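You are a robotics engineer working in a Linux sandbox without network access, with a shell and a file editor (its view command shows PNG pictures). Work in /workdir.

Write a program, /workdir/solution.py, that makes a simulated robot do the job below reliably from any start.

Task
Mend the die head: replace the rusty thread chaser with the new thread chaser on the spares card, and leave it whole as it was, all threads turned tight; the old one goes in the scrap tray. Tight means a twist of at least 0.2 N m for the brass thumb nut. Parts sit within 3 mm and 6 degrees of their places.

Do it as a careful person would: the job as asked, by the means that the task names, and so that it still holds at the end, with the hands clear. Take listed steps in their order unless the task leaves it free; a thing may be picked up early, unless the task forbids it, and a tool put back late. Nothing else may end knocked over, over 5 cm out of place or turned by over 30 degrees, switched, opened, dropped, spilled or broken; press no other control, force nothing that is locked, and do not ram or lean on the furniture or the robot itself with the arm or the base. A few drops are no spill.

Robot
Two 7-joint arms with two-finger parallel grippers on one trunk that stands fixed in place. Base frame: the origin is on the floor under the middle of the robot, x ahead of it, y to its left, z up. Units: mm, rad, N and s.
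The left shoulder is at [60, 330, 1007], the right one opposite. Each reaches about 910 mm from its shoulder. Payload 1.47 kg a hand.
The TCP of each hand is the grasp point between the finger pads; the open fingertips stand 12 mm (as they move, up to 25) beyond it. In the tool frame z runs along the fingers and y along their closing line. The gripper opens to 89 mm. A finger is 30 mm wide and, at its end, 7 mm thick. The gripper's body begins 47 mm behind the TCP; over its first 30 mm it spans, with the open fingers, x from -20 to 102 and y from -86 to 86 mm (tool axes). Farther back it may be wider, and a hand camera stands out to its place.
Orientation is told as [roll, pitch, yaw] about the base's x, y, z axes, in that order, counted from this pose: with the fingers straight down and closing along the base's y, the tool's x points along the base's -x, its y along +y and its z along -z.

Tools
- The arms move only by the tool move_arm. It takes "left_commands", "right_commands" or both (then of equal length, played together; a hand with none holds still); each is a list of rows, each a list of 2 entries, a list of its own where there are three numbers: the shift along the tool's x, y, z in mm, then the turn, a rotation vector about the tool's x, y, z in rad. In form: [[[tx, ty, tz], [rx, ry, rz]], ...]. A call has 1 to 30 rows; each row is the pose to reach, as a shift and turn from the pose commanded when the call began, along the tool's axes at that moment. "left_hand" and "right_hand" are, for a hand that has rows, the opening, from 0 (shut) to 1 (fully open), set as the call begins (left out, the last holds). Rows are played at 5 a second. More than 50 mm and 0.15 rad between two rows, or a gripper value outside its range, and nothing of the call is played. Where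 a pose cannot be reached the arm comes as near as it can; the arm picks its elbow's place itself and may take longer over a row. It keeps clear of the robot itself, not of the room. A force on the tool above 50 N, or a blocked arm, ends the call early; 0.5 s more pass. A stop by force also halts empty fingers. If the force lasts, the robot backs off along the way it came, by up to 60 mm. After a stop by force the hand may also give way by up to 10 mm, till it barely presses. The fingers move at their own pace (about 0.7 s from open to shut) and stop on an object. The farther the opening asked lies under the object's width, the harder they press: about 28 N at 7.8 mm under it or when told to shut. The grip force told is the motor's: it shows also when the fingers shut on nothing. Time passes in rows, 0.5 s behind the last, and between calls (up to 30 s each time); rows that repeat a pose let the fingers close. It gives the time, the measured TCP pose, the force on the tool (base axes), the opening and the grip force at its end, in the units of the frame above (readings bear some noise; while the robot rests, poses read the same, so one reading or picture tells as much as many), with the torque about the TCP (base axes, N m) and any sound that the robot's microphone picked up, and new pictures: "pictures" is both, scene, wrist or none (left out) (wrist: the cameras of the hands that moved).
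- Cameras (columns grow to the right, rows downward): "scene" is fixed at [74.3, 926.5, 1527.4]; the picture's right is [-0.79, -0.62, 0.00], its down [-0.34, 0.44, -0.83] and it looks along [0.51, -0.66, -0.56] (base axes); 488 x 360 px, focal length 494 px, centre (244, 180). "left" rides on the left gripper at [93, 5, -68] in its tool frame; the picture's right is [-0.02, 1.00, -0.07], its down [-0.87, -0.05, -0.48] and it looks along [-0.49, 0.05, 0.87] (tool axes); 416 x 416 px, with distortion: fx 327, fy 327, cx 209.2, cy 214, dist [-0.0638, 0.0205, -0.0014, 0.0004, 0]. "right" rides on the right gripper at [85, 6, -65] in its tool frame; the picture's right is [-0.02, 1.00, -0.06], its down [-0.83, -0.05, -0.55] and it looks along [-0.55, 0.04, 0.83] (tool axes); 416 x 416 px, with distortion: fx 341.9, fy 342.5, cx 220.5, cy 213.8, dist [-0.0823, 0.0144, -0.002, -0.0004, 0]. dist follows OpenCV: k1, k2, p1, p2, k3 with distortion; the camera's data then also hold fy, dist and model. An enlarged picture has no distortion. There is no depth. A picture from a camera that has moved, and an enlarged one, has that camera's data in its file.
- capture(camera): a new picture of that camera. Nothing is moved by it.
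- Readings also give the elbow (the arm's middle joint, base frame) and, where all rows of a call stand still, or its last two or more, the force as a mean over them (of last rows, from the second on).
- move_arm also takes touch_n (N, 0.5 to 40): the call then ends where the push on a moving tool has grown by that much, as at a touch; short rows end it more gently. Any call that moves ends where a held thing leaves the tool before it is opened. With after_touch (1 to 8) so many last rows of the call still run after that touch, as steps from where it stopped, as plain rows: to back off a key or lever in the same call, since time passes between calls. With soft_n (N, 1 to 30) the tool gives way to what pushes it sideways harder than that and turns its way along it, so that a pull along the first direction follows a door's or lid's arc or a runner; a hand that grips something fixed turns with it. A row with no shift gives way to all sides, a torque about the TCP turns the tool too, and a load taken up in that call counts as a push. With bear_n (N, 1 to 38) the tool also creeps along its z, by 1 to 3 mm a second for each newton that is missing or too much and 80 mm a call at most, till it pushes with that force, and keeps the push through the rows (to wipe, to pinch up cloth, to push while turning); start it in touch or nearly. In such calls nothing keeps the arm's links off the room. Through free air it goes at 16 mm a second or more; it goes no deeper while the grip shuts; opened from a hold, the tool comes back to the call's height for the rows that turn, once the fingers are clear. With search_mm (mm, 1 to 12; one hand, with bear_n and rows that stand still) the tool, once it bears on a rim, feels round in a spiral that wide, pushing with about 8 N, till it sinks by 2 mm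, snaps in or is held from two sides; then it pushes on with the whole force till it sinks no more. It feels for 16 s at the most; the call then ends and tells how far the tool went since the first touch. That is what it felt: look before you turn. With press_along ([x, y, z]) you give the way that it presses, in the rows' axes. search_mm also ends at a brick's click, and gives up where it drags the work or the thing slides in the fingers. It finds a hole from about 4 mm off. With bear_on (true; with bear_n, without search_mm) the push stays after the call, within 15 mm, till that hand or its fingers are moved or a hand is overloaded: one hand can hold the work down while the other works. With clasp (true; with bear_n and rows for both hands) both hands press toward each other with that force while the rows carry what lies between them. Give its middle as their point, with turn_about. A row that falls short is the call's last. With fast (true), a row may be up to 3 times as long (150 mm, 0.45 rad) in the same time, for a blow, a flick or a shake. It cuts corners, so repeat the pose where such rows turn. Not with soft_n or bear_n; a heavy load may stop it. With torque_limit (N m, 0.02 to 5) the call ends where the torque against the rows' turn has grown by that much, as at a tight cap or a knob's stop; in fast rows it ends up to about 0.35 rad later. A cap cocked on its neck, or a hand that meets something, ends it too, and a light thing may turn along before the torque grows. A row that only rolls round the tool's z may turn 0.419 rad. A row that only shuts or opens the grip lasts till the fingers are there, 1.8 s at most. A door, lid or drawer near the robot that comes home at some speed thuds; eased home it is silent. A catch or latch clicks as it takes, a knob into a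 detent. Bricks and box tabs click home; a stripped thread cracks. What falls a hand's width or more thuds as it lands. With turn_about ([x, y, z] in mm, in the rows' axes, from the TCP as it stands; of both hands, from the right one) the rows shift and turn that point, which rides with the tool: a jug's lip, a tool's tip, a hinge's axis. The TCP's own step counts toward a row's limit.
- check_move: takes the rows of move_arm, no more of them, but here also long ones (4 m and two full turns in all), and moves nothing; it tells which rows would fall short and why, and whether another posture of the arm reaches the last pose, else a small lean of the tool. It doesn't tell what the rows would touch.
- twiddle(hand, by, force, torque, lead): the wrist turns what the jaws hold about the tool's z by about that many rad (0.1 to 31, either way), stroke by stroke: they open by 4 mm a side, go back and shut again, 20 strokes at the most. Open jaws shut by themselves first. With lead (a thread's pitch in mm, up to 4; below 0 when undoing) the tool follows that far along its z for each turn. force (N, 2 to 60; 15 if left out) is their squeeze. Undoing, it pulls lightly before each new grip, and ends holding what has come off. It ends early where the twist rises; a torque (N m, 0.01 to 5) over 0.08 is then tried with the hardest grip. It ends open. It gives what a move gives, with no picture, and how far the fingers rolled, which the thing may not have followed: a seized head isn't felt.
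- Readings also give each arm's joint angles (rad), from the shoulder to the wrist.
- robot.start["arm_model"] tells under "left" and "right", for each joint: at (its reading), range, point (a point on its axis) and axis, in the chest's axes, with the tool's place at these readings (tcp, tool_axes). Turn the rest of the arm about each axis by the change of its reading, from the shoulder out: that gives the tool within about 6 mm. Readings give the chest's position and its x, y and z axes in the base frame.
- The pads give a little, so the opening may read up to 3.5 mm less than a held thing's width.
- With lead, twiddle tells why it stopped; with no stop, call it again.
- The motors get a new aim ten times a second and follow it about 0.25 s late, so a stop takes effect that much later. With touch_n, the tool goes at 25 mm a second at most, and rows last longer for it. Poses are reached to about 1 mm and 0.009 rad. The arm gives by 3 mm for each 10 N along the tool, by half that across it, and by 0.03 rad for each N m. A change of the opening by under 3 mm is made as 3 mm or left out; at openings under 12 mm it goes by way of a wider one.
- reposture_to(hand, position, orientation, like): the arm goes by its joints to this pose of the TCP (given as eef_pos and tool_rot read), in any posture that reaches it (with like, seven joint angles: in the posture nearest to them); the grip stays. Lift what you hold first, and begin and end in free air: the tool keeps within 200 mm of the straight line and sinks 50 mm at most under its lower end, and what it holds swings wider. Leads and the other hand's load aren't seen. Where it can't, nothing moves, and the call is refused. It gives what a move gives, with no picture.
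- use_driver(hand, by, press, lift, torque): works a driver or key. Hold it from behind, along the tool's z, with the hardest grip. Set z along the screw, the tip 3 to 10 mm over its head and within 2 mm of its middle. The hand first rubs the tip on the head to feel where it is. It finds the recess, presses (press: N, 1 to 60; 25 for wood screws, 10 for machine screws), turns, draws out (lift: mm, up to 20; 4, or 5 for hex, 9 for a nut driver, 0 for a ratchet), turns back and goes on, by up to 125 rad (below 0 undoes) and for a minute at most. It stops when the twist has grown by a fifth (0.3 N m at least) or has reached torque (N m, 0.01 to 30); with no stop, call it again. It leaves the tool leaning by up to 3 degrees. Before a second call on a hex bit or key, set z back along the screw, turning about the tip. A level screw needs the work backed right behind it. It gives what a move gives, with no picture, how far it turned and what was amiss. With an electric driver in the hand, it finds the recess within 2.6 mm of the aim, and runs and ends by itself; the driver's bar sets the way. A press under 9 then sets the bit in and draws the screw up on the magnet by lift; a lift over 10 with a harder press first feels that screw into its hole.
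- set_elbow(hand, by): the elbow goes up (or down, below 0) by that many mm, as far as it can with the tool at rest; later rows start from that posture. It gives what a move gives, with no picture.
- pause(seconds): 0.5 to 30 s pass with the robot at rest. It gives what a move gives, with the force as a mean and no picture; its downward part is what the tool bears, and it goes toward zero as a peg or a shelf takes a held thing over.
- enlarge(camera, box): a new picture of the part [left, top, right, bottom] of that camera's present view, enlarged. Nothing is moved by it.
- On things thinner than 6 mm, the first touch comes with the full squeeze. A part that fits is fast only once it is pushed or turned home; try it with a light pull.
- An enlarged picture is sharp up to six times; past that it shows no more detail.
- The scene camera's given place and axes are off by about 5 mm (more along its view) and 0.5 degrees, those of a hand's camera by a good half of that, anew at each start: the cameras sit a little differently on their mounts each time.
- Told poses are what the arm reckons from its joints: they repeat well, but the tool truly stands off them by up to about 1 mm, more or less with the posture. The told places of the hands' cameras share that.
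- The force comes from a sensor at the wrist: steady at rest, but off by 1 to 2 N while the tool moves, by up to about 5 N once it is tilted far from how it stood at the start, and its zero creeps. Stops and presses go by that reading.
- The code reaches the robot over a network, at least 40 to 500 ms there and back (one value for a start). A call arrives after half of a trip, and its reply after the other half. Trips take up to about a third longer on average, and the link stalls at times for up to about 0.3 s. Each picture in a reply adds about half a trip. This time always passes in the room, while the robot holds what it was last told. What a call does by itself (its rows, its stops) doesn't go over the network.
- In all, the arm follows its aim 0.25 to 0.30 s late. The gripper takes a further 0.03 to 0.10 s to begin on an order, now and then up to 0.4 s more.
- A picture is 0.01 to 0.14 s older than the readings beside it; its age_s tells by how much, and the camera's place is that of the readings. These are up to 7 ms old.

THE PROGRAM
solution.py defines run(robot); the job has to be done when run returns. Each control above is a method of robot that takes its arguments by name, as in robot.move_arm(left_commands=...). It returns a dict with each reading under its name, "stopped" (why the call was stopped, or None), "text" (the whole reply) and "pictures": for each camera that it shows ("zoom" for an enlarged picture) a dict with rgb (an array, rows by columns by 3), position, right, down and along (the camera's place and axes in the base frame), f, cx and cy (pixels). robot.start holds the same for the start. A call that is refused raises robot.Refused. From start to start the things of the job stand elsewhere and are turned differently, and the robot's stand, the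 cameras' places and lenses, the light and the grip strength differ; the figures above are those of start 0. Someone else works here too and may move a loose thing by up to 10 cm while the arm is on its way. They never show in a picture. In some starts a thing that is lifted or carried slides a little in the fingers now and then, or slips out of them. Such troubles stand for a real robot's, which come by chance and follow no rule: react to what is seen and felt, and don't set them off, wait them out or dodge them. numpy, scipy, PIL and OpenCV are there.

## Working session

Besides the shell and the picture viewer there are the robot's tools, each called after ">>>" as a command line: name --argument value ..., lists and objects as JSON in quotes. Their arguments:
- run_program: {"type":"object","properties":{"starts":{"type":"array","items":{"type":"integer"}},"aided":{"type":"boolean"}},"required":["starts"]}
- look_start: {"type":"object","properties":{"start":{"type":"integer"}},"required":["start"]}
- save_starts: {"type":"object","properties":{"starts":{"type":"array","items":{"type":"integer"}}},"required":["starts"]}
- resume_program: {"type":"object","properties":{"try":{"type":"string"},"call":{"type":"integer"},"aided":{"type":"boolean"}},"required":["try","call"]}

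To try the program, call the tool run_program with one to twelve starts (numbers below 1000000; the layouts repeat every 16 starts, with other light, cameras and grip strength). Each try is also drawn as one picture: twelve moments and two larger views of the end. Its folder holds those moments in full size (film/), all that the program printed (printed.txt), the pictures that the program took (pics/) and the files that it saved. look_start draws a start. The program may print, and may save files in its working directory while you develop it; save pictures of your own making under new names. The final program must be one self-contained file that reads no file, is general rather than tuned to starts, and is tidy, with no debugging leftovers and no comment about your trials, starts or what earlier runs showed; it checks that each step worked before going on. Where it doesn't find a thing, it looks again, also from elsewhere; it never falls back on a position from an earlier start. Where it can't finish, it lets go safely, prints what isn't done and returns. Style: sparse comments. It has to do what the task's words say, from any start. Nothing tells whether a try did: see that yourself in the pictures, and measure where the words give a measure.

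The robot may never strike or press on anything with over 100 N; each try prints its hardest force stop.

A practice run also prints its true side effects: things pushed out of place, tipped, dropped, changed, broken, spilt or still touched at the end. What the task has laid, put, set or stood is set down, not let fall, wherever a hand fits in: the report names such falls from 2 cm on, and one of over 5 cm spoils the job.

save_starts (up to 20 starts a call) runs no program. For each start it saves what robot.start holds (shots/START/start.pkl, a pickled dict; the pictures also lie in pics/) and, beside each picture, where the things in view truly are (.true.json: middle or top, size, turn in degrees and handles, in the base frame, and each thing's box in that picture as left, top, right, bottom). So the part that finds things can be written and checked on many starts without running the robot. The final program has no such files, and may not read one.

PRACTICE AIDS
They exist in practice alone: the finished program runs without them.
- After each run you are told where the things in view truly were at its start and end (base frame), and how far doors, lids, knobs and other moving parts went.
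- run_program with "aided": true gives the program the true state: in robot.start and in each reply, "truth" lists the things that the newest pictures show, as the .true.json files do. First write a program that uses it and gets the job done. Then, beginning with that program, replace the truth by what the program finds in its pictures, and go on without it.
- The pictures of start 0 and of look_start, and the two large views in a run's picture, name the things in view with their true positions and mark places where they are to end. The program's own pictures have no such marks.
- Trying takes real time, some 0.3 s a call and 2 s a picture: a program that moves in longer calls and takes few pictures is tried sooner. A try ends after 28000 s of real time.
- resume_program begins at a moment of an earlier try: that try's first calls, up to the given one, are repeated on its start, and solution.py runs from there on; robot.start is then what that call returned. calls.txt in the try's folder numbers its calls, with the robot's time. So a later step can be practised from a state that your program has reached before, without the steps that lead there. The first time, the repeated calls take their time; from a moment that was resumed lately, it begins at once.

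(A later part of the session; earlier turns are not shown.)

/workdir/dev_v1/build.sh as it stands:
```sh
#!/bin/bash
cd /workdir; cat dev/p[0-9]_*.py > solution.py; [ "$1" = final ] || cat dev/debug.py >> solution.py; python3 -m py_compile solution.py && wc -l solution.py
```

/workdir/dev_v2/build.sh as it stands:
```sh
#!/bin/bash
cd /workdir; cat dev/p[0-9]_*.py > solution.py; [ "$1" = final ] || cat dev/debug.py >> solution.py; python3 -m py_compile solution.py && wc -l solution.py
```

```bash
cd /workdir/dev && ls -la && wc -l p*.py && cat build.sh && cat p1_arm.py
```

```text
total 220
drwxr-xr-x  2 agent agent  4096 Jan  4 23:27 .
drwxr-xr-x 10 agent agent  4096 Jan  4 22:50 ..
-rw-r--r--  1 agent agent  2861 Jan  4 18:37 base.py
-rwxr-xr-x  1 agent agent   221 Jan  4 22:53 build.sh
-rw-r--r--  1 agent agent   196 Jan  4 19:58 data.py
-rw-r--r--  1 agent agent  3817 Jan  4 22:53 debug.py
-rw-r--r--  1 agent agent  1119 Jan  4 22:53 drops.py
-rw-r--r--  1 agent agent  9961 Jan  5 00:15 e1.py
-rw-r--r--  1 agent agent   323 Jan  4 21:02 ed.py
-rw-r--r--  1 agent agent  2976 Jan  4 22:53 lib.py
-rw-r--r--  1 agent agent   204 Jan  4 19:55 look.py
-rw-r--r--  1 agent agent   625 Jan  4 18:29 mont.py
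-rw-r--r--  1 agent agent  3138 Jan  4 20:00 mounts.pkl
-rwxr-xr-x  1 agent agent   377 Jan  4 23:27 ov.sh
-rw-r--r--  1 agent agent  8118 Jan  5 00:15 p1_arm.py
-rw-r--r--  1 agent agent 14288 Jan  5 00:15 p2_shapes.py
-rw-r--r--  1 agent agent 14099 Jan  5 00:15 p3_vision.py
-rw-r--r--  1 agent agent 15723 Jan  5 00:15 p4_scene.py
-rw-r--r--  1 agent agent 21234 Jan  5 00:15 p5_hands.py
-rw-r--r--  1 agent agent 12587 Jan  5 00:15 p6_job.py
-rw-r--r--  1 agent agent   358 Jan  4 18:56 pk.py
-rw-r--r--  1 agent agent   427 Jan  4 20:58 show.py
-rw-r--r--  1 agent agent   524 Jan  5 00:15 t_a.py
-rw-r--r--  1 agent agent  1250 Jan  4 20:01 t_ch.py
-rw-r--r--  1 agent agent  1334 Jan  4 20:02 t_col.py
-rw-r--r--  1 agent agent   804 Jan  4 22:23 t_disc.py
-rw-r--r--  1 agent agent   919 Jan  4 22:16 t_find.py
-rw-r--r--  1 agent agent   564 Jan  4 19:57 t_fing.py
-rw-r--r--  1 agent agent   808 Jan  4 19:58 t_fing2.py
-rw-r--r--  1 agent agent  1750 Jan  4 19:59 t_fing3.py
-rw-r--r--  1 agent agent   918 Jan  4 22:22 t_flip.py
-rw-r--r--  1 agent agent  2485 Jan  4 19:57 t_geo.py
-rw-r--r--  1 agent agent   951 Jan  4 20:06 t_map.py
-rw-r--r--  1 agent agent  2571 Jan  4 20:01 t_open.py
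-rw-r--r--  1 agent agent  2069 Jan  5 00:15 t_plan.py
  227 p1_arm.py
  307 p2_shapes.py
  264 p3_vision.py
  275 p4_scene.py
  424 p5_hands.py
  283 p6_job.py
    8 pk.py
 1788 total
#!/bin/bash
cd /workdir; cat dev/p[0-9]_*.py > solution.py; [ "$1" = final ] || cat dev/debug.py >> solution.py; [ "$1" = drops ] && cat dev/drops.py >> solution.py; python3 -m py_compile solution.py && wc -l solution.py
"""Mends the die head: nuts and cover off, rusty chaser out, new chaser in, cover and nuts on."""
from copy import copy
from functools import cached_property, partial
from itertools import chain, islice, product, starmap
from typing import NamedTuple

import cv2
import numpy as np
from scipy import ndimage
from scipy.spatial.transform import Rotation

UP = np.array([0.0, 0.0, 1.0])
FINGERS_DOWN = np.diag([-1.0, 1.0, -1.0])
STILL = [[[0, 0, 0], [0, 0, 0]]]
FULL_OPENING = 88.9
USUAL_BENCH_HEIGHT = 740.0  # only aims the first look
TRAVEL_HEIGHT = 132.0
LEANS = (0, 0.12, -0.12, 0.25, -0.25, 0.4, -0.4, -0.6)
YAWS = np.arange(12) * np.pi / 6
TIGHT = 0.2
MOUNT_DOUBT = np.array([2.5, 2.5, 3.5, 0.005, 0.005, 0.005])


class Trouble(Exception):
    """A step did not work."""


class Missing(Trouble):
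    """A thing was looked for everywhere in vain."""


# ---------------------------------------------------------------- geometry

def pose(position=(0, 0, 0), rotation=np.eye(3)):
    T = np.eye(4)
    T[:3, :3], T[:3, 3] = rotation, position
    return T


def turn(x=0.0, y=0.0, z=0.0):
    return cv2.Rodrigues(np.array([x, y, z], float))[0]


def upright(x, y, z, yaw=0.0):
    return pose((x, y, z), turn(z=yaw))


def pivot(point, rotation):
    return pose(point - rotation @ point, rotation)


def shifted(T, by):
    return pose(T[:3, 3] + by, T[:3, :3])


def apply(T, points):
    return np.asarray(points, float) @ T[:3, :3].T + T[:3, 3]


def inverse(T):
    return pose(-T[:3, :3].T @ T[:3, 3], T[:3, :3].T)


def wrap(angle):
    return (angle + np.pi) % (2 * np.pi) - np.pi


def heading(T):
    return np.arctan2(T[1, 0], T[0, 0])


def tilt_of(T):
    return np.arccos(np.clip(T[2, 2], -1, 1))


def swing_between(a, b):
    """The shortest turn from one direction to another, as a rotation vector."""
    axis = np.cross(a, b)
    return axis / max(length(axis), 1e-9) * np.arctan2(length(axis), np.dot(a, b))


def rotvec(R):
    return Rotation.from_matrix(R).as_rotvec()


def length(v):
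    return np.linalg.norm(v, axis=-1)


def apart(A, B, way, angle):
    """How much two poses differ, as a multiple of this way or this angle."""
    off = inverse(A) @ B
    return max(length(off[:3, 3]) / way, length(rotvec(off[:3, :3])) / angle)


def hand_axes(yaw, lean=0.0):
    """Fingers down, leaning about the closing line toward the camera's side."""
    return turn(z=yaw) @ turn(y=-lean) @ FINGERS_DOWN


def camera_pose(picture):
    return pose(picture["position"], np.transpose([picture[axis] for axis in ("right", "down", "along")]))


def tip_reach(opening):
    """How far the fingertips stand beyond the TCP."""
    return np.sqrt(55.0 ** 2 - (opening / 2 - 9.0) ** 2) - 30.0


# ---------------------------------------------------------------- arms

class Arm:
    REST_POSTURE = np.array([-1.95, 0.85, 2.25, 2.32, -0.65, 1.46, -2.27])

    def __init__(self, robot, side):
        self.robot, self.side = robot, side
        self.sign = 1 if side == "left" else -1
        self.shoulder = np.array([60.0, 330.0 * self.sign, 1007.0])
        self.rest = pose((410, 340 * self.sign, 1000), hand_axes(0.3 * self.sign))
        self.reply = robot.start
        self.aim = self.pose
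        self.lens = robot.start["pictures"][side]
        self.bracket = inverse(self.pose) @ camera_pose(self.lens)
        self.mount = np.zeros(6)

    def reading(self, name):
        return np.array(self.reply[f"{self.side}_{name}"], float)

    @property
    def pose(self):
        R = Rotation.from_euler("xyz", self.reading("tool_rot")).as_matrix()
        return pose(self.reading("eef_pos"), R @ FINGERS_DOWN)

    @property
    def opening(self):
        return float(self.reading("width"))

    @property
    def at_rest(self):
        return apart(self.aim, self.rest, 10, 0.1) < 1

    def split(self, T):
        """The tool's tilt and its yaw, counted so that the wrist never has to pass its stop."""
        tilt = swing_between(-UP, T[:3, 2])
        yaw = heading(turn(*tilt).T @ T[:3, :3] @ FINGERS_DOWN)
        return tilt, self.sign * ((self.sign * yaw + 1.25) % (2 * np.pi) - 1.25)

    def spare_reach(self, T, rolled=True):
        """Millimetres of arm left at this pose; below zero it is out of reach."""
        hub = T[:3, 3] - 247 * T[:3, 2]
        home = T[:3, :3].T @ (self.shoulder - hub)
        roll = (self.sign * np.arctan2(home[1], home[0]) + 0.2) % (2 * np.pi) - 0.2
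        if roll > 4.6 and rolled:
            return -100.0
        link = self.sign * max(roll, 0.15)
        wrist = hub + T[:3, :3] @ [76 * np.cos(link), 76 * np.sin(link), 0]
        return 641 - length(wrist - self.shoulder)

    def line(self, start, end, step=40.0):
        (tilt0, yaw0), (tilt1, yaw1) = self.split(start), self.split(end)
        shift = end[:3, 3] - start[:3, 3]
        swing = np.hypot(length(tilt1 - tilt0), yaw1 - yaw0)
        count = int(np.ceil(max(length(shift) / step, swing / 0.12, 1)))
        return [pose(start[:3, 3] + k * shift, turn(*(tilt0 + k * (tilt1 - tilt0))) @ hand_axes(yaw0 + k * (yaw1 - yaw0)))
                for k in np.arange(1, count + 1) / count]

    def play(self, rows, opening=None, **options):
        """One call of move_arm; gives the reason if it ended early."""
        options[self.side + "_commands"] = rows
        if opening is not None:
            options[self.side + "_hand"] = float(np.clip(opening / FULL_OPENING, 0, 1))
        self.reply = self.robot.move_arm(**options)
        self.aim = self.aim @ pose(rows[-1][0], turn(*rows[-1][1]))
        if self.reply["stopped"] or "bear_n" in options or apart(self.aim, self.pose, 6, 0.04) > 1:
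            self.aim = self.pose
        return self.reply["stopped"]

    def follow(self, path, opening=None, **options):
        for first in range(0, len(path), 30):
            steps = [inverse(self.aim) @ T for T in path[first:first + 30]]
            stop = self.play([[T[:3, 3].tolist(), rotvec(T[:3, :3]).tolist()] for T in steps], opening, **options)
            if stop:
                return stop
        return None

    def go(self, T, step=40.0, opening=None, **options):
        return self.follow(self.line(self.aim, T, step) + [T], opening, **options)

    def shift(self, by, step=40.0, **options):
        return self.go(shifted(self.aim, by), step, **options)

    def grip(self, opening):
        self.play(STILL, opening)

    def settle(self, T, tolerance=0.4):
        """Goes to a pose close by and takes out what error remains."""
        stop = self.follow(self.line(self.aim, T, 3.5) + [T] * 3, touch_n=5)
        for _ in range(3):
            if stop or apart(self.pose, T, 1, 0.02) < tolerance:
                break
            error = inverse(self.pose) @ T
            stop = self.follow([self.aim @ pose(0.6 * error[:3, 3], turn(*0.6 * rotvec(error[:3, :3])))] * 3, touch_n=5)
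        if not stop:
            self.aim = T
        return stop

    def touch_down(self, expected, beyond=4.0):
        """Sinks until the tool meets something, gently over the last part of the expected way."""
        fast = max(expected - 4, 0)
        depths = np.r_[np.linspace(0, fast, int(fast / 5) + 2)[1:], np.arange(fast + 1, expected + beyond + 1)]
        return self.follow([shifted(self.aim, -depth * UP) for depth in depths], touch_n=3.5)

    def lift_elbow(self):
        """Keeps the elbow from sagging inward."""
        joints = self.reading("joint angles")
        if joints[1] > 0 and joints[2] < -0.5:
            self.reply = self.robot.set_elbow(hand=self.side, by=200)

    def unwind(self):
        """Goes to the rest pose, in a posture that leaves all joints room for the work over the bench."""
        if abs(self.reading("joint angles") - self.REST_POSTURE).max() > 0.25:
            try:
                self.reply = self.robot.reposture_to(hand=self.side, position=self.rest[:3, 3].tolist(),
                                                     orientation=[0, 0, 0.3 * self.sign], like=self.REST_POSTURE.tolist())
                self.aim = self.pose
            except self.robot.Refused:
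                self.go(self.rest)
```

```bash
cd /workdir/dev && cat p2_shapes.py
```

```text
# ---------------------------------------------------------------- shapes

def circle(radius, x=0.0, y=0.0):
    angles = np.linspace(0, 2 * np.pi, int(np.clip(3 * radius, 16, 72)), endpoint=False)
    return np.c_[x + radius * np.cos(angles), y + radius * np.sin(angles)]


def rectangle(x0, x1, y0, y1):
    return np.array([[x0, y0], [x1, y0], [x1, y1], [x0, y1]], float)


def level(outline, z):
    return np.c_[outline, np.full(len(outline), float(z))]


def pieces(lines, step=1.5):
    """Cuts straight lines into short pieces, as an array of their two ends."""
    cut = [np.zeros((0, 2, 3))]
    for a, b in lines:
        points = np.linspace(a, b, max(int(length(np.subtract(b, a)) / step), 1) + 1)
        cut.append(np.stack([points[:-1], points[1:]], 1))
    return np.concatenate(cut)


def loop(outline, z):
    corners = level(outline, z)
    return pieces(zip(corners, np.roll(corners, -1, 0)))


class Prism:
    """A convex solid: a counter-clockwise outline between two heights."""

    def __init__(self, outline, low, high):
        self.outline, self.low, self.high = outline, low, high
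        sides = np.roll(outline, -1, 0) - outline
        normals = level(sides[:, ::-1] * [1, -1] / length(sides)[:, None], 0)
        self.normals = np.r_[normals, [UP, -UP]]
        self.offsets = np.r_[(normals[:, :2] * outline).sum(1), high, -low]
        self.corners = np.r_[level(outline, low), level(outline, high)]

    def beyond(self, points):
        return points @ self.normals.T - self.offsets

    def gap(self, points):
        return self.beyond(points).max(-1)

    def hides(self, points, eye, slack=-0.15):
        start, end = self.beyond(points) - slack, self.beyond(eye) - slack
        crossing = start / np.where(start == end, 1e-9, start - end)
        enter = np.where(start >= end, crossing, 0).max(-1)
        leave = np.where(start < end, crossing, 1).min(-1)
        return enter < leave

    @cached_property
    def rims(self):
        return np.r_[loop(self.outline, self.low), loop(self.outline, self.high)]

    def edges(self, eye):
        facing = self.beyond(eye)[:-2] > 0
        sharp = (facing != np.roll(facing, 1)) | (len(self.outline) == 4)
        return np.r_[self.rims, pieces(([*p, self.low], [*p, self.high]) for p in self.outline[sharp])]


class Thing:
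    """Solids and further edges at a pose; sizes are nominal and multiplied by scale."""

    def __init__(self, name, solids, marks=(), place=None):
        self.name, self.solids, self.marks, self.pose, self.scale = name, solids, list(marks), place, 1.0
        self.corners = np.concatenate([solid.corners for solid in solids])
        self.rims = np.concatenate([solid.rims[::6, 0] for solid in solids])
        self.centre, self.size = (self.corners.min(0) + self.corners.max(0)) / 2, np.ptp(self.corners, axis=0)

    def at(self, place):
        twin = copy(self)
        twin.pose = place
        return twin

    def around(self, middle, rotation):
        return self.at(pose(middle - rotation @ self.centre * self.scale, rotation))

    @property
    def position(self):
        return self.pose[:3, 3]

    @property
    def axes(self):
        return self.pose[:3, :3]

    @property
    def middle(self):
        return self.world(self.centre)

    @property
    def heights(self):
        return self.world(self.corners)[:, 2]

    def world(self, points):
        return apply(self.pose, np.asarray(points, float) * self.scale)

    def local(self, points):
        return apply(inverse(self.pose), points) / self.scale

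    def gap(self, points):
        points = self.local(points)
        return np.min([solid.gap(points) for solid in self.solids], 0) * self.scale

    def hides(self, points, eye, slack=-0.15):
        points, eye = self.local(points), self.local(eye)
        return np.any([solid.hides(points, eye, slack) for solid in self.solids], 0)

    def edges(self, eye):
        eye = self.local(eye)
        return self.world(np.concatenate([solid.edges(eye) for solid in self.solids] + self.marks))


class Fingers(Thing):
    # Outline of one finger as its camera sees it; y counts from the pad, z from the tip.
    OUTLINE = np.array([[[15.65, 6.93, -4], [15.65, 6.93, -12]], [[15.1, 2.5, -1.97], [15.1, 6.5, -1.97]],
                        [[6.15, 10, -10.1], [6.15, 13, -10.1]], [[7.6, 13.92, -16], [7.6, 13.92, -30]],
                        [[-10, 0.1, -1.3], [10, 0.1, -1.3]], [[-14.95, 0.1, -5], [-14.95, 0.1, -25]]])

    def __init__(self, tool, opening):
        pad, tip = opening / 2, tip_reach(opening)
        blocks = [(15, 0, 7, tip - 43, tip), (8, 7, 13.5, tip - 50, tip - 9), (11, 2, 22, tip - 60, tip - 38),
                  (11, 10, 60 - pad / 2, tip - 80, tip - 48)]
        solids = [Prism(rectangle(-x, x, *sorted([side * (pad + y0), side * (pad + y1)])), z0, z1)
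                  for x, y0, y1, z0, z1 in blocks for side in (-1, 1)]
        outline = pieces(self.OUTLINE + [0, pad, tip], 1.0)
        super().__init__("fingers", solids, [outline, outline * [1, -1, 1]], tool)

    def edges(self, eye):
        return self.world(np.concatenate(self.marks))


def frame_points(boxes, step):
    """Points along the edges of boxes, each given by two opposite corners."""
    lines = []
    for low, high in boxes:
        corners = np.array(list(product(*zip(low, high))), float)
        lines += [(a, b) for a, b in product(corners, corners) if np.sum(a != b) == 1 and np.sum(b - a) > 0]
    return np.unique(pieces(lines, step).reshape(-1, 3), axis=0)


FINGER_BOXES = np.array([[(-14, 0, -40), (14, 7, -1)], [(-7, 7, -45), (7, 14, -10)], [(-11, 14, -65), (11, 23, -39)]])
PALM_BOXES = np.array([[(-20, -80, -80), (20, 80, -45)], [(0, -35, -77), (103, 35, -47)], [(0, -35, -105), (118, 35, -77)],
                       [(-70, -50, -250), (50, 50, -100)]])
FINGER_POINTS = frame_points(FINGER_BOXES, 6)
PALM_POINTS = np.r_[frame_points(PALM_BOXES, 30), level(circle(115), -260)[::3]]


def finger_points(opening):
    finger = FINGER_POINTS + [0, opening / 2, tip_reach(opening)]
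    return np.r_[finger, finger * [1, -1, 1]]


def hand_points(opening):
    return np.r_[finger_points(opening), PALM_POINTS]


# Nominal sizes of the die head's parts in mm; their common scale is measured.
STUD_OFFSET, STUD_TOP, BODY_TOP = 39.1, 61.1, 37.75
POCKET_OFFSET, POCKET_FLOOR = 28.4, 25.7
CHASER_WIDTH, CHASER_HEIGHT = 11.6, 21.5
COVER_RADIUS, COVER_THICKNESS, BOSS_RADIUS, BOSS_TOP = 48.8, 5.8, 19.55, 17.7
NUT_RADIUS, NUT_HEIGHT, PITCH = 13.5, 23.6, 1.25
TRAY_FLOOR, TRAY_HEIGHT, CARD_THICKNESS = 4.0, 24.5, 6.0
COVER_SEAT = POCKET_FLOOR + CHASER_HEIGHT
NUT_SEAT = COVER_SEAT + COVER_THICKNESS


def make_body():
    solids = [Prism(rectangle(-54.8, 54.8, -54.8, 54.8), 0, 12.9), Prism(circle(48.8), 12.9, 37)]
    marks = [loop(circle(4.5, x, y), 12.9) for x in (-45.1, 45.1) for y in (-45.1, 45.1)]
    marks += [loop(circle(48), BODY_TOP), loop(circle(10.65), BODY_TOP)]
    for x in (-STUD_OFFSET, STUD_OFFSET):
        solids.append(Prism(circle(3.8, x), BODY_TOP, STUD_TOP - 1))
        marks.append(loop(circle(3, x), STUD_TOP))
    return Thing("die head", solids, marks)


def make_tray(x, y, place):
    walls = [side * rectangle(*wall) for wall in ((x - 4, x, 7 - y, y - 7), (7 - x, x - 7, y - 4, y)) for side in (-1, 1)]
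    floor = Prism(rectangle(3 - x, x - 3, 3 - y, y - 3), 0, TRAY_FLOOR)
    return Thing("scrap tray", [floor] + [Prism(wall, 0, TRAY_HEIGHT) for wall in walls], place=place)


def make_card(x, y, place):
    return Thing("spares card", [Prism(rectangle(-x, x, -y, y), 0, CARD_THICKNESS)], place=place)


class Grasp(NamedTuple):
    tool: np.ndarray  # in the part's frame
    width: float
    opening: float
    stance: np.ndarray  # in which the part can be set down from it
    hold: float = 6.0  # how far the pads reach over what they pinch


class Pinch:
    """A pair of faces to grip: the point between them, axes with y as the closing line, their distance and half their size."""

    def __init__(self, point, axes, width, half):
        self.point, self.axes, self.width = np.array(point, float), axes, width
        self.face = np.array(list(product(*(np.linspace(-h, h, int(0.8 * h) + 1) for h in half)))) @ axes[:, ::2].T


class Part(Thing):
    """A thing to be handled.

    pinches: where it can be gripped; the first is the usual one.
    nip, play: how far above its foot the fingertips stay then, and how much wider than the part they open.
    stances: the rotations in which it can rest, from upright to upside down.
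    likenesses: the turns after which it looks much the same."""

    def __init__(self, name, colour, solids, marks=(), *, pinches, nip, play, stances, likenesses):
        super().__init__(name, solids, marks)
        self.colour, self.pinches, self.nip, self.play, self.stances, self.likenesses = colour, pinches, nip, play, stances, likenesses
        self.radius = length(self.corners[:, :2]).max()
        self.is_round = len(solids[0].outline) > 4

    @property
    def stance(self):
        """The stance nearest to the present pose."""
        if self.is_round:
            return min(self.stances, key=lambda stance: abs(tilt_of(stance) - tilt_of(self.pose)))
        return max(self.stances, key=lambda stance: stance[2] @ self.axes[2])

    @property
    def askew(self):
        """The turn that would bring the part to rest in that stance."""
        if self.is_round:
            swing = swing_between(UP, self.axes[:, 2])
            return swing * (tilt_of(self.stance) / max(length(swing), 1e-9) - 1)
        return swing_between(self.axes @ self.stance[2], UP)

    def resting(self, spot, rotation):
        twin = self.around(spot, rotation)
        return shifted(twin.pose, UP * (spot[2] - twin.heights.min()))

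    def placements(self, spot, stance):
        return [self.resting(spot, turn(z=heading(self.pose) + yaw) @ stance) for yaw in YAWS]

    def grasp(self, yaw, lean):
        """The usual grasp, from above."""
        axes, width = hand_axes(yaw, lean), self.pinches[0].width * self.scale
        corner = np.array([11 * np.sign(lean), 0, tip_reach(width) - 4])
        ahead = corner[0] * max(1 - abs(lean) / 0.7, 0)
        tool = pose(turn(z=yaw) @ [-ahead, 0, self.nip * self.scale + 4] - axes @ corner, axes)
        return Grasp(tool, width, width + self.play, self.stances[0])

    def usual_grasps(self, leans=LEANS):
        yaws = YAWS if self.is_round else YAWS[::6]
        return [self.grasp(yaw, lean) for yaw in yaws for lean in leans] if tilt_of(self.pose) < 0.6 else []

    def grasps(self, stance):
        """The grasps that lift the part as it lies and can set it down in this stance."""
        yield from self.usual_grasps() if stance is self.stances[0] else []
        spins = YAWS if self.is_round and abs(self.axes[2, 2]) > 0.9 else [0]
        for pinch, spin, angle, flip in product(self.pinches, spins, np.arange(0, 6.28, np.pi / 20), (0, np.pi)):
            axes = turn(z=spin) @ pinch.axes @ turn(y=angle) @ turn(z=flip)
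            yield from self.grasps_along(pinch, axes, stance @ turn(z=-spin))

    def grasps_along(self, pinch, axes, stance):
        """With these tool axes: the grasp that holds best, and those that take least room on one side or another."""
        ups = np.array([self.axes[2], stance[2]])
        rise, width, point = (ups @ axes).T, pinch.width * self.scale, pinch.point * self.scale
        if rise[2].max() > -0.35 or abs(rise[1]).max() > 0.6:
            return
        across, deep = np.mgrid[-24:25:1.5, -8:11].reshape(2, -1)
        on_pad, face = np.c_[across, 0 * deep, tip_reach(width) - deep], pinch.face @ axes
        covered = np.minimum(deep[:, None] - face[:, 2], 15 - abs(across[:, None] + face[:, 0])) - 1
        holds = np.sort(np.clip(covered, 0, 6))[:, -4:].mean(1)
        lowest = np.minimum((finger_points(width) @ rise).min(0) - 2, (PALM_POINTS @ rise).min(0) - 7)
        holds *= np.all(ups @ point - on_pad @ rise + lowest > self.scale * (self.corners @ ups.T).min(0), 1)
        merit = np.where(holds > np.clip(0.8 * holds.max(), 0.8, 2.2), holds - 0.03 * (abs(across) + deep), -np.inf)
        for best in {np.argmax(merit + side * across - lift * deep) for side in (0, -2, 2) for lift in (0, 2)}:
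            tool = pose(point - axes @ on_pad[best], axes)
            if np.isfinite(merit[best]) and self.gap(apply(self.pose @ tool, finger_points(width + 2))).min() > 0.5:
                yield Grasp(tool, width, width + 8, stance, holds[best])


def make_cover():
    solids = [Prism(circle(COVER_RADIUS), 0, COVER_THICKNESS), Prism(circle(BOSS_RADIUS), COVER_THICKNESS, BOSS_TOP)]
    marks = [loop(circle(12.1), BOSS_TOP)] + [loop(circle(4.8, x), COVER_THICKNESS) for x in (-STUD_OFFSET, STUD_OFFSET)]
    return Part("cover", "blue", solids, marks, pinches=[Pinch((0, 0, 12), turn(), 2 * BOSS_RADIUS, (0, 5))], nip=7.8, play=11,
                stances=[turn()], likenesses=[upright(0, 0, 0, yaw) for yaw in np.arange(1, 18) * np.pi / 18])


def make_nut():
    solids = [Prism(circle(7.8), 0, 13.7), Prism(circle(NUT_RADIUS), 13.7, NUT_HEIGHT)]
    pinches = [Pinch((0, 0, 18.6), turn(), 2 * NUT_RADIUS, (0, 4)), Pinch((0, 0, 6), turn(), 15.6, (0, 5)),
               Pinch((0, 0, NUT_HEIGHT / 2), turn(x=np.pi / 2), NUT_HEIGHT, (2.5, 2.5))]
    return Part("thumb nut", "brass", solids, pinches=pinches, nip=14.8, play=9,
                stances=[turn(y=tilt) for tilt in (0, 1.18, np.pi / 2, np.pi)],
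                likenesses=[pivot((0, 0, z), turn(y=np.pi)) for z in (NUT_HEIGHT / 2, 18.6)])


def make_chaser(name):
    """The toothed nose points along -x."""
    solids = [Prism(rectangle(-14.4, 14.4, -5.52, 5.52), 0, 21.4), Prism(rectangle(-19.35, -14.1, -5.35, 5.35), 12.7, 21.2)]
    pinches = [Pinch((0, 0, 12), turn(), CHASER_WIDTH, (12, 7.5)), Pinch((-2.5, 0, 16.5), turn(z=np.pi / 2), 34.2, (4, 3)),
               Pinch((0, 0, CHASER_HEIGHT / 2), turn(x=np.pi / 2), CHASER_HEIGHT, (12, 4))]
    return Part(name, "steel", solids, pinches=pinches, nip=13.3, play=5,
                stances=[turn(), turn(y=np.pi / 2), turn(x=np.pi / 2), turn(x=-np.pi / 2), turn(x=np.pi)],
                likenesses=[pivot((x, 0, 10.7), turn(*np.pi * axis)) for x in (0, -2.5) for axis in np.eye(3)])
```

```bash
cd /workdir/dev && cat p3_vision.py
```

```text
# ---------------------------------------------------------------- vision

def sample(image, pixels, outside=None):
    """The image's values at these pixel positions."""
    flat = pixels.reshape(len(pixels), -1, 2).astype(np.float32)
    border = cv2.BORDER_REPLICATE if outside is None else cv2.BORDER_CONSTANT
    values = cv2.remap(image, flat, None, cv2.INTER_LINEAR, borderMode=border, borderValue=outside or 0)
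    return values.reshape(pixels.shape[:-1] + image.shape[2:])


class View:
    """An undistorted picture from a hand's camera."""

    def __init__(self, picture, arm, bench, load=None):
        self.arm, self.bench, self.load, self.told = arm, bench, load, camera_pose(picture)
        self.tool = self.told @ inverse(arm.bracket)
        self.fingers = Fingers(self.tool, arm.opening)
        self.f, self.centre = picture["f"], np.array([picture["cx"], picture["cy"]]) - 0.5
        self.rgb = np.asarray(picture["rgb"], np.float32)
        self.size = np.array(self.rgb.shape[1::-1])

    @property
    def camera(self):
        axes, (shift, swing) = self.tool[:3, :3], self.arm.mount.reshape(2, 3)
        return pose(self.told[:3, 3] + axes @ shift, turn(*axes @ swing) @ self.told[:3, :3])

    @property
    def eye(self):
        return self.camera[:3, 3]

    def project(self, points):
        p = apply(inverse(self.camera), points)
        return self.f * p[..., :2] / np.maximum(p[..., 2:], 1.0) + self.centre

    def shows(self, pixels, margin=3):
        return np.all((pixels > margin) & (pixels < self.size - 1 - margin), -1)

    @cached_property
    def clear(self):
        """One where neither the hand nor its load is in the way."""
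        mask = np.ones(self.rgb.shape[:2], np.float32)
        for thing in filter(None, (self.fingers, self.load)):
            for solid in thing.solids:
                corners = self.project(thing.world(solid.corners))
                cv2.fillConvexPoly(mask, cv2.convexHull(np.rint(corners).astype(np.int32)), 0)
        return cv2.erode(mask, np.ones((7, 7)))

    @cached_property
    def tint(self):
        """Per pixel: redness, blueness and brightness as logarithms relative to the bench top, and the brightness's slope."""
        red, green, blue = np.moveaxis(np.log(cv2.GaussianBlur(self.rgb, (0, 0), 1.2) + 8), -1, 0)
        tint = np.dstack([red - green, blue - green, green, np.hypot(*np.gradient(green))])
        values, seen = self.read(tint, self.bench)
        values = values[seen & (values[..., 3] < 0.02)]
        if len(values) < 30:
            values = tint[::16, ::16].reshape(-1, 4)
        alike = length(values[:, None, :2] - values[::5, :2]) < 0.04
        tint[..., :3] -= np.median(values[alike[:, alike.sum(0).argmax()], :3], 0)
        return tint

    @cached_property
    def bare(self):
        """Where the picture looks like bare bench top."""
        return (length(self.tint[..., :2]) < 0.1) & (self.tint[..., 2] > -0.9) & (self.tint[..., 3] < 0.025)

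    def looks(self, colour):
        red, blue = self.tint[..., 0], self.tint[..., 1]
        return {"blue": blue - red > 0.26,
                "brass": (blue < -0.14) & (red < 0.27),
                "red": red > 0.45,
                "rust": (red > 0.27) & (blue < -0.45),
                "steel": (abs(red + 0.07) < 0.15) & (abs(blue - 0.1) < 0.17),
                "tan": (abs(red - 0.24) < 0.15) & (blue < -0.03)}[colour]

    def read(self, image, points):
        """The image's values at these points of the room, and which of them are in view."""
        pixels = self.project(points)
        return sample(image, pixels), sample(self.clear, pixels, outside=0) > 0.5

    def edge_field(self, lattice, known):
        """Direction (as a doubled angle) and clarity of the picture's edges on a grid of pixels; those of known things count less."""
        image = sample(cv2.GaussianBlur(self.rgb, (0, 0), max(0.6 * lattice.cell, 0.5)), lattice.points)
        gx, gy = np.gradient(image, axis=(0, 1))
        doubled, explained = ((gx + 1j * gy) ** 2).sum(-1), np.zeros(image.shape[:2], np.float32)
        for thing in known:
            explained[lattice.index(self.project(self.visible_edges(thing, known).mean(1)))] = 0.7
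        weight = sample(self.clear, lattice.points, outside=0) * (1 - cv2.dilate(explained, np.ones((3, 3))))
        return weight * doubled / (abs(doubled) + (0.05 * (image.mean(-1) + 30)) ** 2)

    def visible_edges(self, thing, screens):
        eye = self.eye
        ends = thing.edges(eye)
        ends = ends[self.shows(self.project(ends.mean(1)))]
        for screen in screens:
            ends = ends[~screen.hides(ends.mean(1), eye)]
        return ends

    def match(self, thing, field, cell):
        """How well the thing's edges agree with an edge field, with its middle at each of the field's cells."""
        eye = self.eye
        ends = thing.edges(eye)
        ends = self.project(ends[~thing.hides(ends.mean(1), eye)]) - self.project(thing.middle)
        along = (ends[:, 1] - ends[:, 0]) @ [1, 1j] + 1e-9
        patch = Grid((0, 0), abs(ends).max((0, 1)), cell)
        kernel = np.zeros(patch.points.shape[:2], complex)
        np.add.at(kernel, patch.index(ends.mean(1)), -along ** 2 / abs(along) / abs(along).sum())
        return sum(cv2.filter2D(np.float32(part(field)), -1, np.float32(part(kernel))) for part in (np.real, np.imag))

    def measure(self, thing, screens, reach):
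        """Per visible piece of the thing's edges: its place, its normal, the way in mm to the edge seen, that edge's strength."""
        eye, ends = self.eye, self.visible_edges(thing, screens)
        middle = ends.mean(1)
        if not len(ends):
            return middle, middle, np.zeros(0), np.zeros(0)
        normal = np.cross(middle - eye, ends[:, 1] - ends[:, 0])
        normal /= length(normal)[:, None]
        pixel = np.median(length(middle - eye)) / self.f
        step = max(pixel / 2, 0.1)
        offsets = step * np.arange(-int(reach / step) - 4, int(reach / step) + 5)
        along = middle[:, None] + np.array([-0.35, 0, 0.35])[:, None] * (ends[:, 1] - ends[:, 0])[:, None]
        points = along[:, :, None] + offsets[:, None] * normal[:, None, None]
        profile = sample(self.rgb, self.project(points)).mean(1)
        slope = length(ndimage.gaussian_filter1d(profile, 1.2, axis=1, order=1, mode="nearest"))
        strength = slope / (slope + 0.025 * (profile.mean(-1) + 30))
        peaks = (slope[:, 1:-1] >= slope[:, :-2]) & (slope[:, 1:-1] > slope[:, 2:])
        merit = peaks * strength[:, 1:-1] * np.exp(-0.5 * (offsets[1:-1] / reach) ** 2)
        row, best = np.arange(len(slope)), merit.argmax(1) + 1
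        before, top, after = slope[row, best - 1], slope[row, best], slope[row, best + 1]
        way = offsets[best] + step * np.clip(0.5 * (after - before) / np.maximum(2 * top - before - after, 1e-6), -1, 1)
        return middle, normal, way, strength[row, best] * peaks.any(1)


def fit(views, spreads, screens=(), reach=3.0, calibrate=False, frame=np.eye(3)):
    """Moves things onto the edges seen. spreads: per thing the doubt along and about the frame's axes, and in its scale.

    With calibrate, the camera's mount is fitted too, and the fingers serve as a known thing."""
    things, arm = list(spreads), views[0].arm
    doubt = np.concatenate([spreads[thing] for thing in things] + [MOUNT_DOUBT * calibrate])
    moved = np.r_[np.zeros(7 * len(things)), arm.mount * calibrate]
    for width in np.geomspace(reach, 0.6, 7):
        rows, ways, weights = [], [], []
        for view in views:
            for index, thing in enumerate(things + [view.fingers] * calibrate):
                hiding = [*things, *screens, view.fingers] if thing in things else []
                middle, normal, way, strength = view.measure(thing, hiding, width)
                row = np.zeros((len(way), len(doubt)))
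                if thing in things:
                    arms = middle - thing.position
                    row[:, 7 * index:7 * index + 7] = np.c_[normal @ frame, np.cross(arms, normal) @ frame, (arms * normal).sum(1)]
                axes = view.tool[:3, :3]
                row[:, -6:] = -np.c_[normal @ axes, np.cross(middle - view.eye, normal) @ axes]
                rows.append(row * doubt), ways.append(way), weights.append(strength ** 2)
        rows, ways, weights = np.concatenate(rows), np.concatenate(ways), np.concatenate(weights)
        step = np.zeros(len(doubt))
        for _ in range(4):
            trusted = rows.T * weights / (1 + (2.5 * (ways - rows @ step) / width) ** 2) ** 2 / 0.3 ** 2
            step = np.linalg.solve(trusted @ rows + np.eye(len(doubt)), trusted @ ways - moved / np.maximum(doubt, 1e-9))
        step *= doubt
        moved += step
        arm.mount = arm.mount + step[-6:]
        for thing, change in zip(things, step[:-6].reshape(-1, 7)):
            thing.pose = pose(thing.position + frame @ change[:3], turn(*frame @ change[3:6]) @ thing.axes)
            thing.scale *= 1 + change[6]


def support(thing, views, screens=()):
    """How well the pictures bear out the thing's edges, from 0 to 1."""
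    marks = []
    for view in views:
        _, _, way, strength = view.measure(thing, [thing, *screens, view.fingers], 1.0)
        tolerance = max(0.5, length(thing.position - view.eye) / view.f)
        marks += list(np.clip(2.5 * strength - 0.5, 0, 1) * np.exp(-0.5 * (way / tolerance) ** 2))
    return sum(marks) / max(len(marks), 25)


class Grid:
    """A level patch of the room, or a patch of a picture, cut into square cells."""

    def __init__(self, centre, half, cell):
        self.cell, counts = cell, np.ceil(np.broadcast_to(half, 2) / cell)
        self.origin = np.asarray(centre)[:2] - counts * cell
        self.points = self.origin + cell * np.moveaxis(np.indices((2 * counts + 1).astype(int)), 0, -1)

    def at(self, z):
        return np.dstack([self.points, np.full(self.points.shape[:2], z)])

    def stacked(self, heights):
        return np.concatenate([self.at(z).reshape(-1, 3) for z in heights])

    def hull(self, points):
        cells = np.int32(np.transpose(self.index(points)[::-1]))
        return cv2.fillConvexPoly(np.zeros(self.points.shape[:2], np.uint8), cv2.convexHull(np.ascontiguousarray(cells)), 1) > 0

    def depth(self, region):
        """For each cell, how far it lies inside the region."""
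        return ndimage.distance_transform_edt(np.pad(region, 1))[1:-1, 1:-1] * self.cell

    def index(self, points):
        cells = np.rint((np.asarray(points)[..., :2] - self.origin) / self.cell).astype(int)
        return tuple(np.moveaxis(np.clip(cells, 0, np.array(self.points.shape[:2]) - 1), -1, 0))


def sightings(thing, views, rotations, places, screens=(), colour=None, floor=0.0, cell=1.4):
    """For each rotation the thing at the best of these places for its middle, as (score, thing), the best first."""
    centre, sources, base = places.mean(0), [], 0.0
    screens = [screen for screen in screens if screen.gap(places[::97]).min() < 50]
    for view in views:
        pixels, step = view.project(places), cell * view.f / length(centre - view.eye)
        seen = view.shows(pixels)
        seen[seen] = view.clear[tuple(pixels[seen, ::-1].astype(int).T)] > 0.5
        for screen in screens:
            seen[seen] = ~screen.hides(places[seen], view.eye, -2)
        if seen.any():
            low, high = pixels[seen].min(0), pixels[seen].max(0)
            lattice = Grid((low + high) / 2, (high - low + length(thing.size) * step / cell) / 2, step)
            cells = np.ravel_multi_index(lattice.index(pixels), lattice.points.shape[:2])
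            sources.append((view, view.edge_field(lattice), step, cells, np.float32(seen)))
            if colour:
                share = cv2.GaussianBlur(sample(np.float32(view.looks(colour)), lattice.points), (0, 0), 0.15 * thing.size.max() / cell)
                base = base + 0.3 * seen * share.take(cells)
    count, found = np.maximum(sum(source[-1] for source in sources), 1.7), []
    for rotation in rotations if sources else ():
        twin = thing.around(centre, rotation)
        score = (base + sum(seen * view.match(twin, field, step).take(cells) for view, field, step, cells, seen in sources)) / count
        score[places[:, 2] < floor + twin.middle[2] - twin.heights.min() - 2] = -1
        found.append((score.max(), thing.around(places[score.argmax()], rotation)))
    return sorted(found, key=lambda item: -item[0])


def distinct(parts, distance, angle=np.pi):
    """Leaves out parts that, but for their likenesses, lie as an earlier one does."""
    kept = []
    for part in parts:
        near = [np.diag(part.axes.T @ other.axes) for other in kept if length(part.middle - other.middle) < distance]
        if not any((agree[2] if part.is_round else abs(agree).min()) >= np.cos(angle) - 1e-9 for agree in near):
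            kept.append(part)
            yield part


def tumbled(part):
    """Rotations that cover, but for its likenesses, all ways in which the part may have fallen."""
    steepest = 0.8 if len(part.stances) == 1 else np.pi if part.is_round else np.pi / 2
    for tilt in np.arange(0, steepest + 0.01, np.pi / 12):
        for bearing in np.linspace(0, 2 * np.pi, max(int(24 * np.sin(tilt)), 1), endpoint=False):
            for spin in [0] if part.is_round else YAWS / 2:
                yield turn(z=bearing) @ turn(y=tilt) @ turn(z=spin)


def blend(views, images, points):
    """The mean of the views' images at these points; zero where none shows them."""
    values, seen = zip(*[view.read(np.float32(image), points) for view, image in zip(views, images)])
    return np.sum(np.multiply(values, seen), 0) / np.maximum(np.sum(seen, 0), 1)


def disc_mean(values, grid, radius, hole=0.0):
    distance = length(Grid((0, 0), radius, grid.cell).points)
    kernel = np.float32((distance <= radius) & (distance >= hole))
    return cv2.filter2D(np.float32(values), -1, kernel / kernel.sum())


def colour_map(views, colour, grid, z):
    return blend(views, [view.looks(colour) for view in views], grid.at(z))
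```

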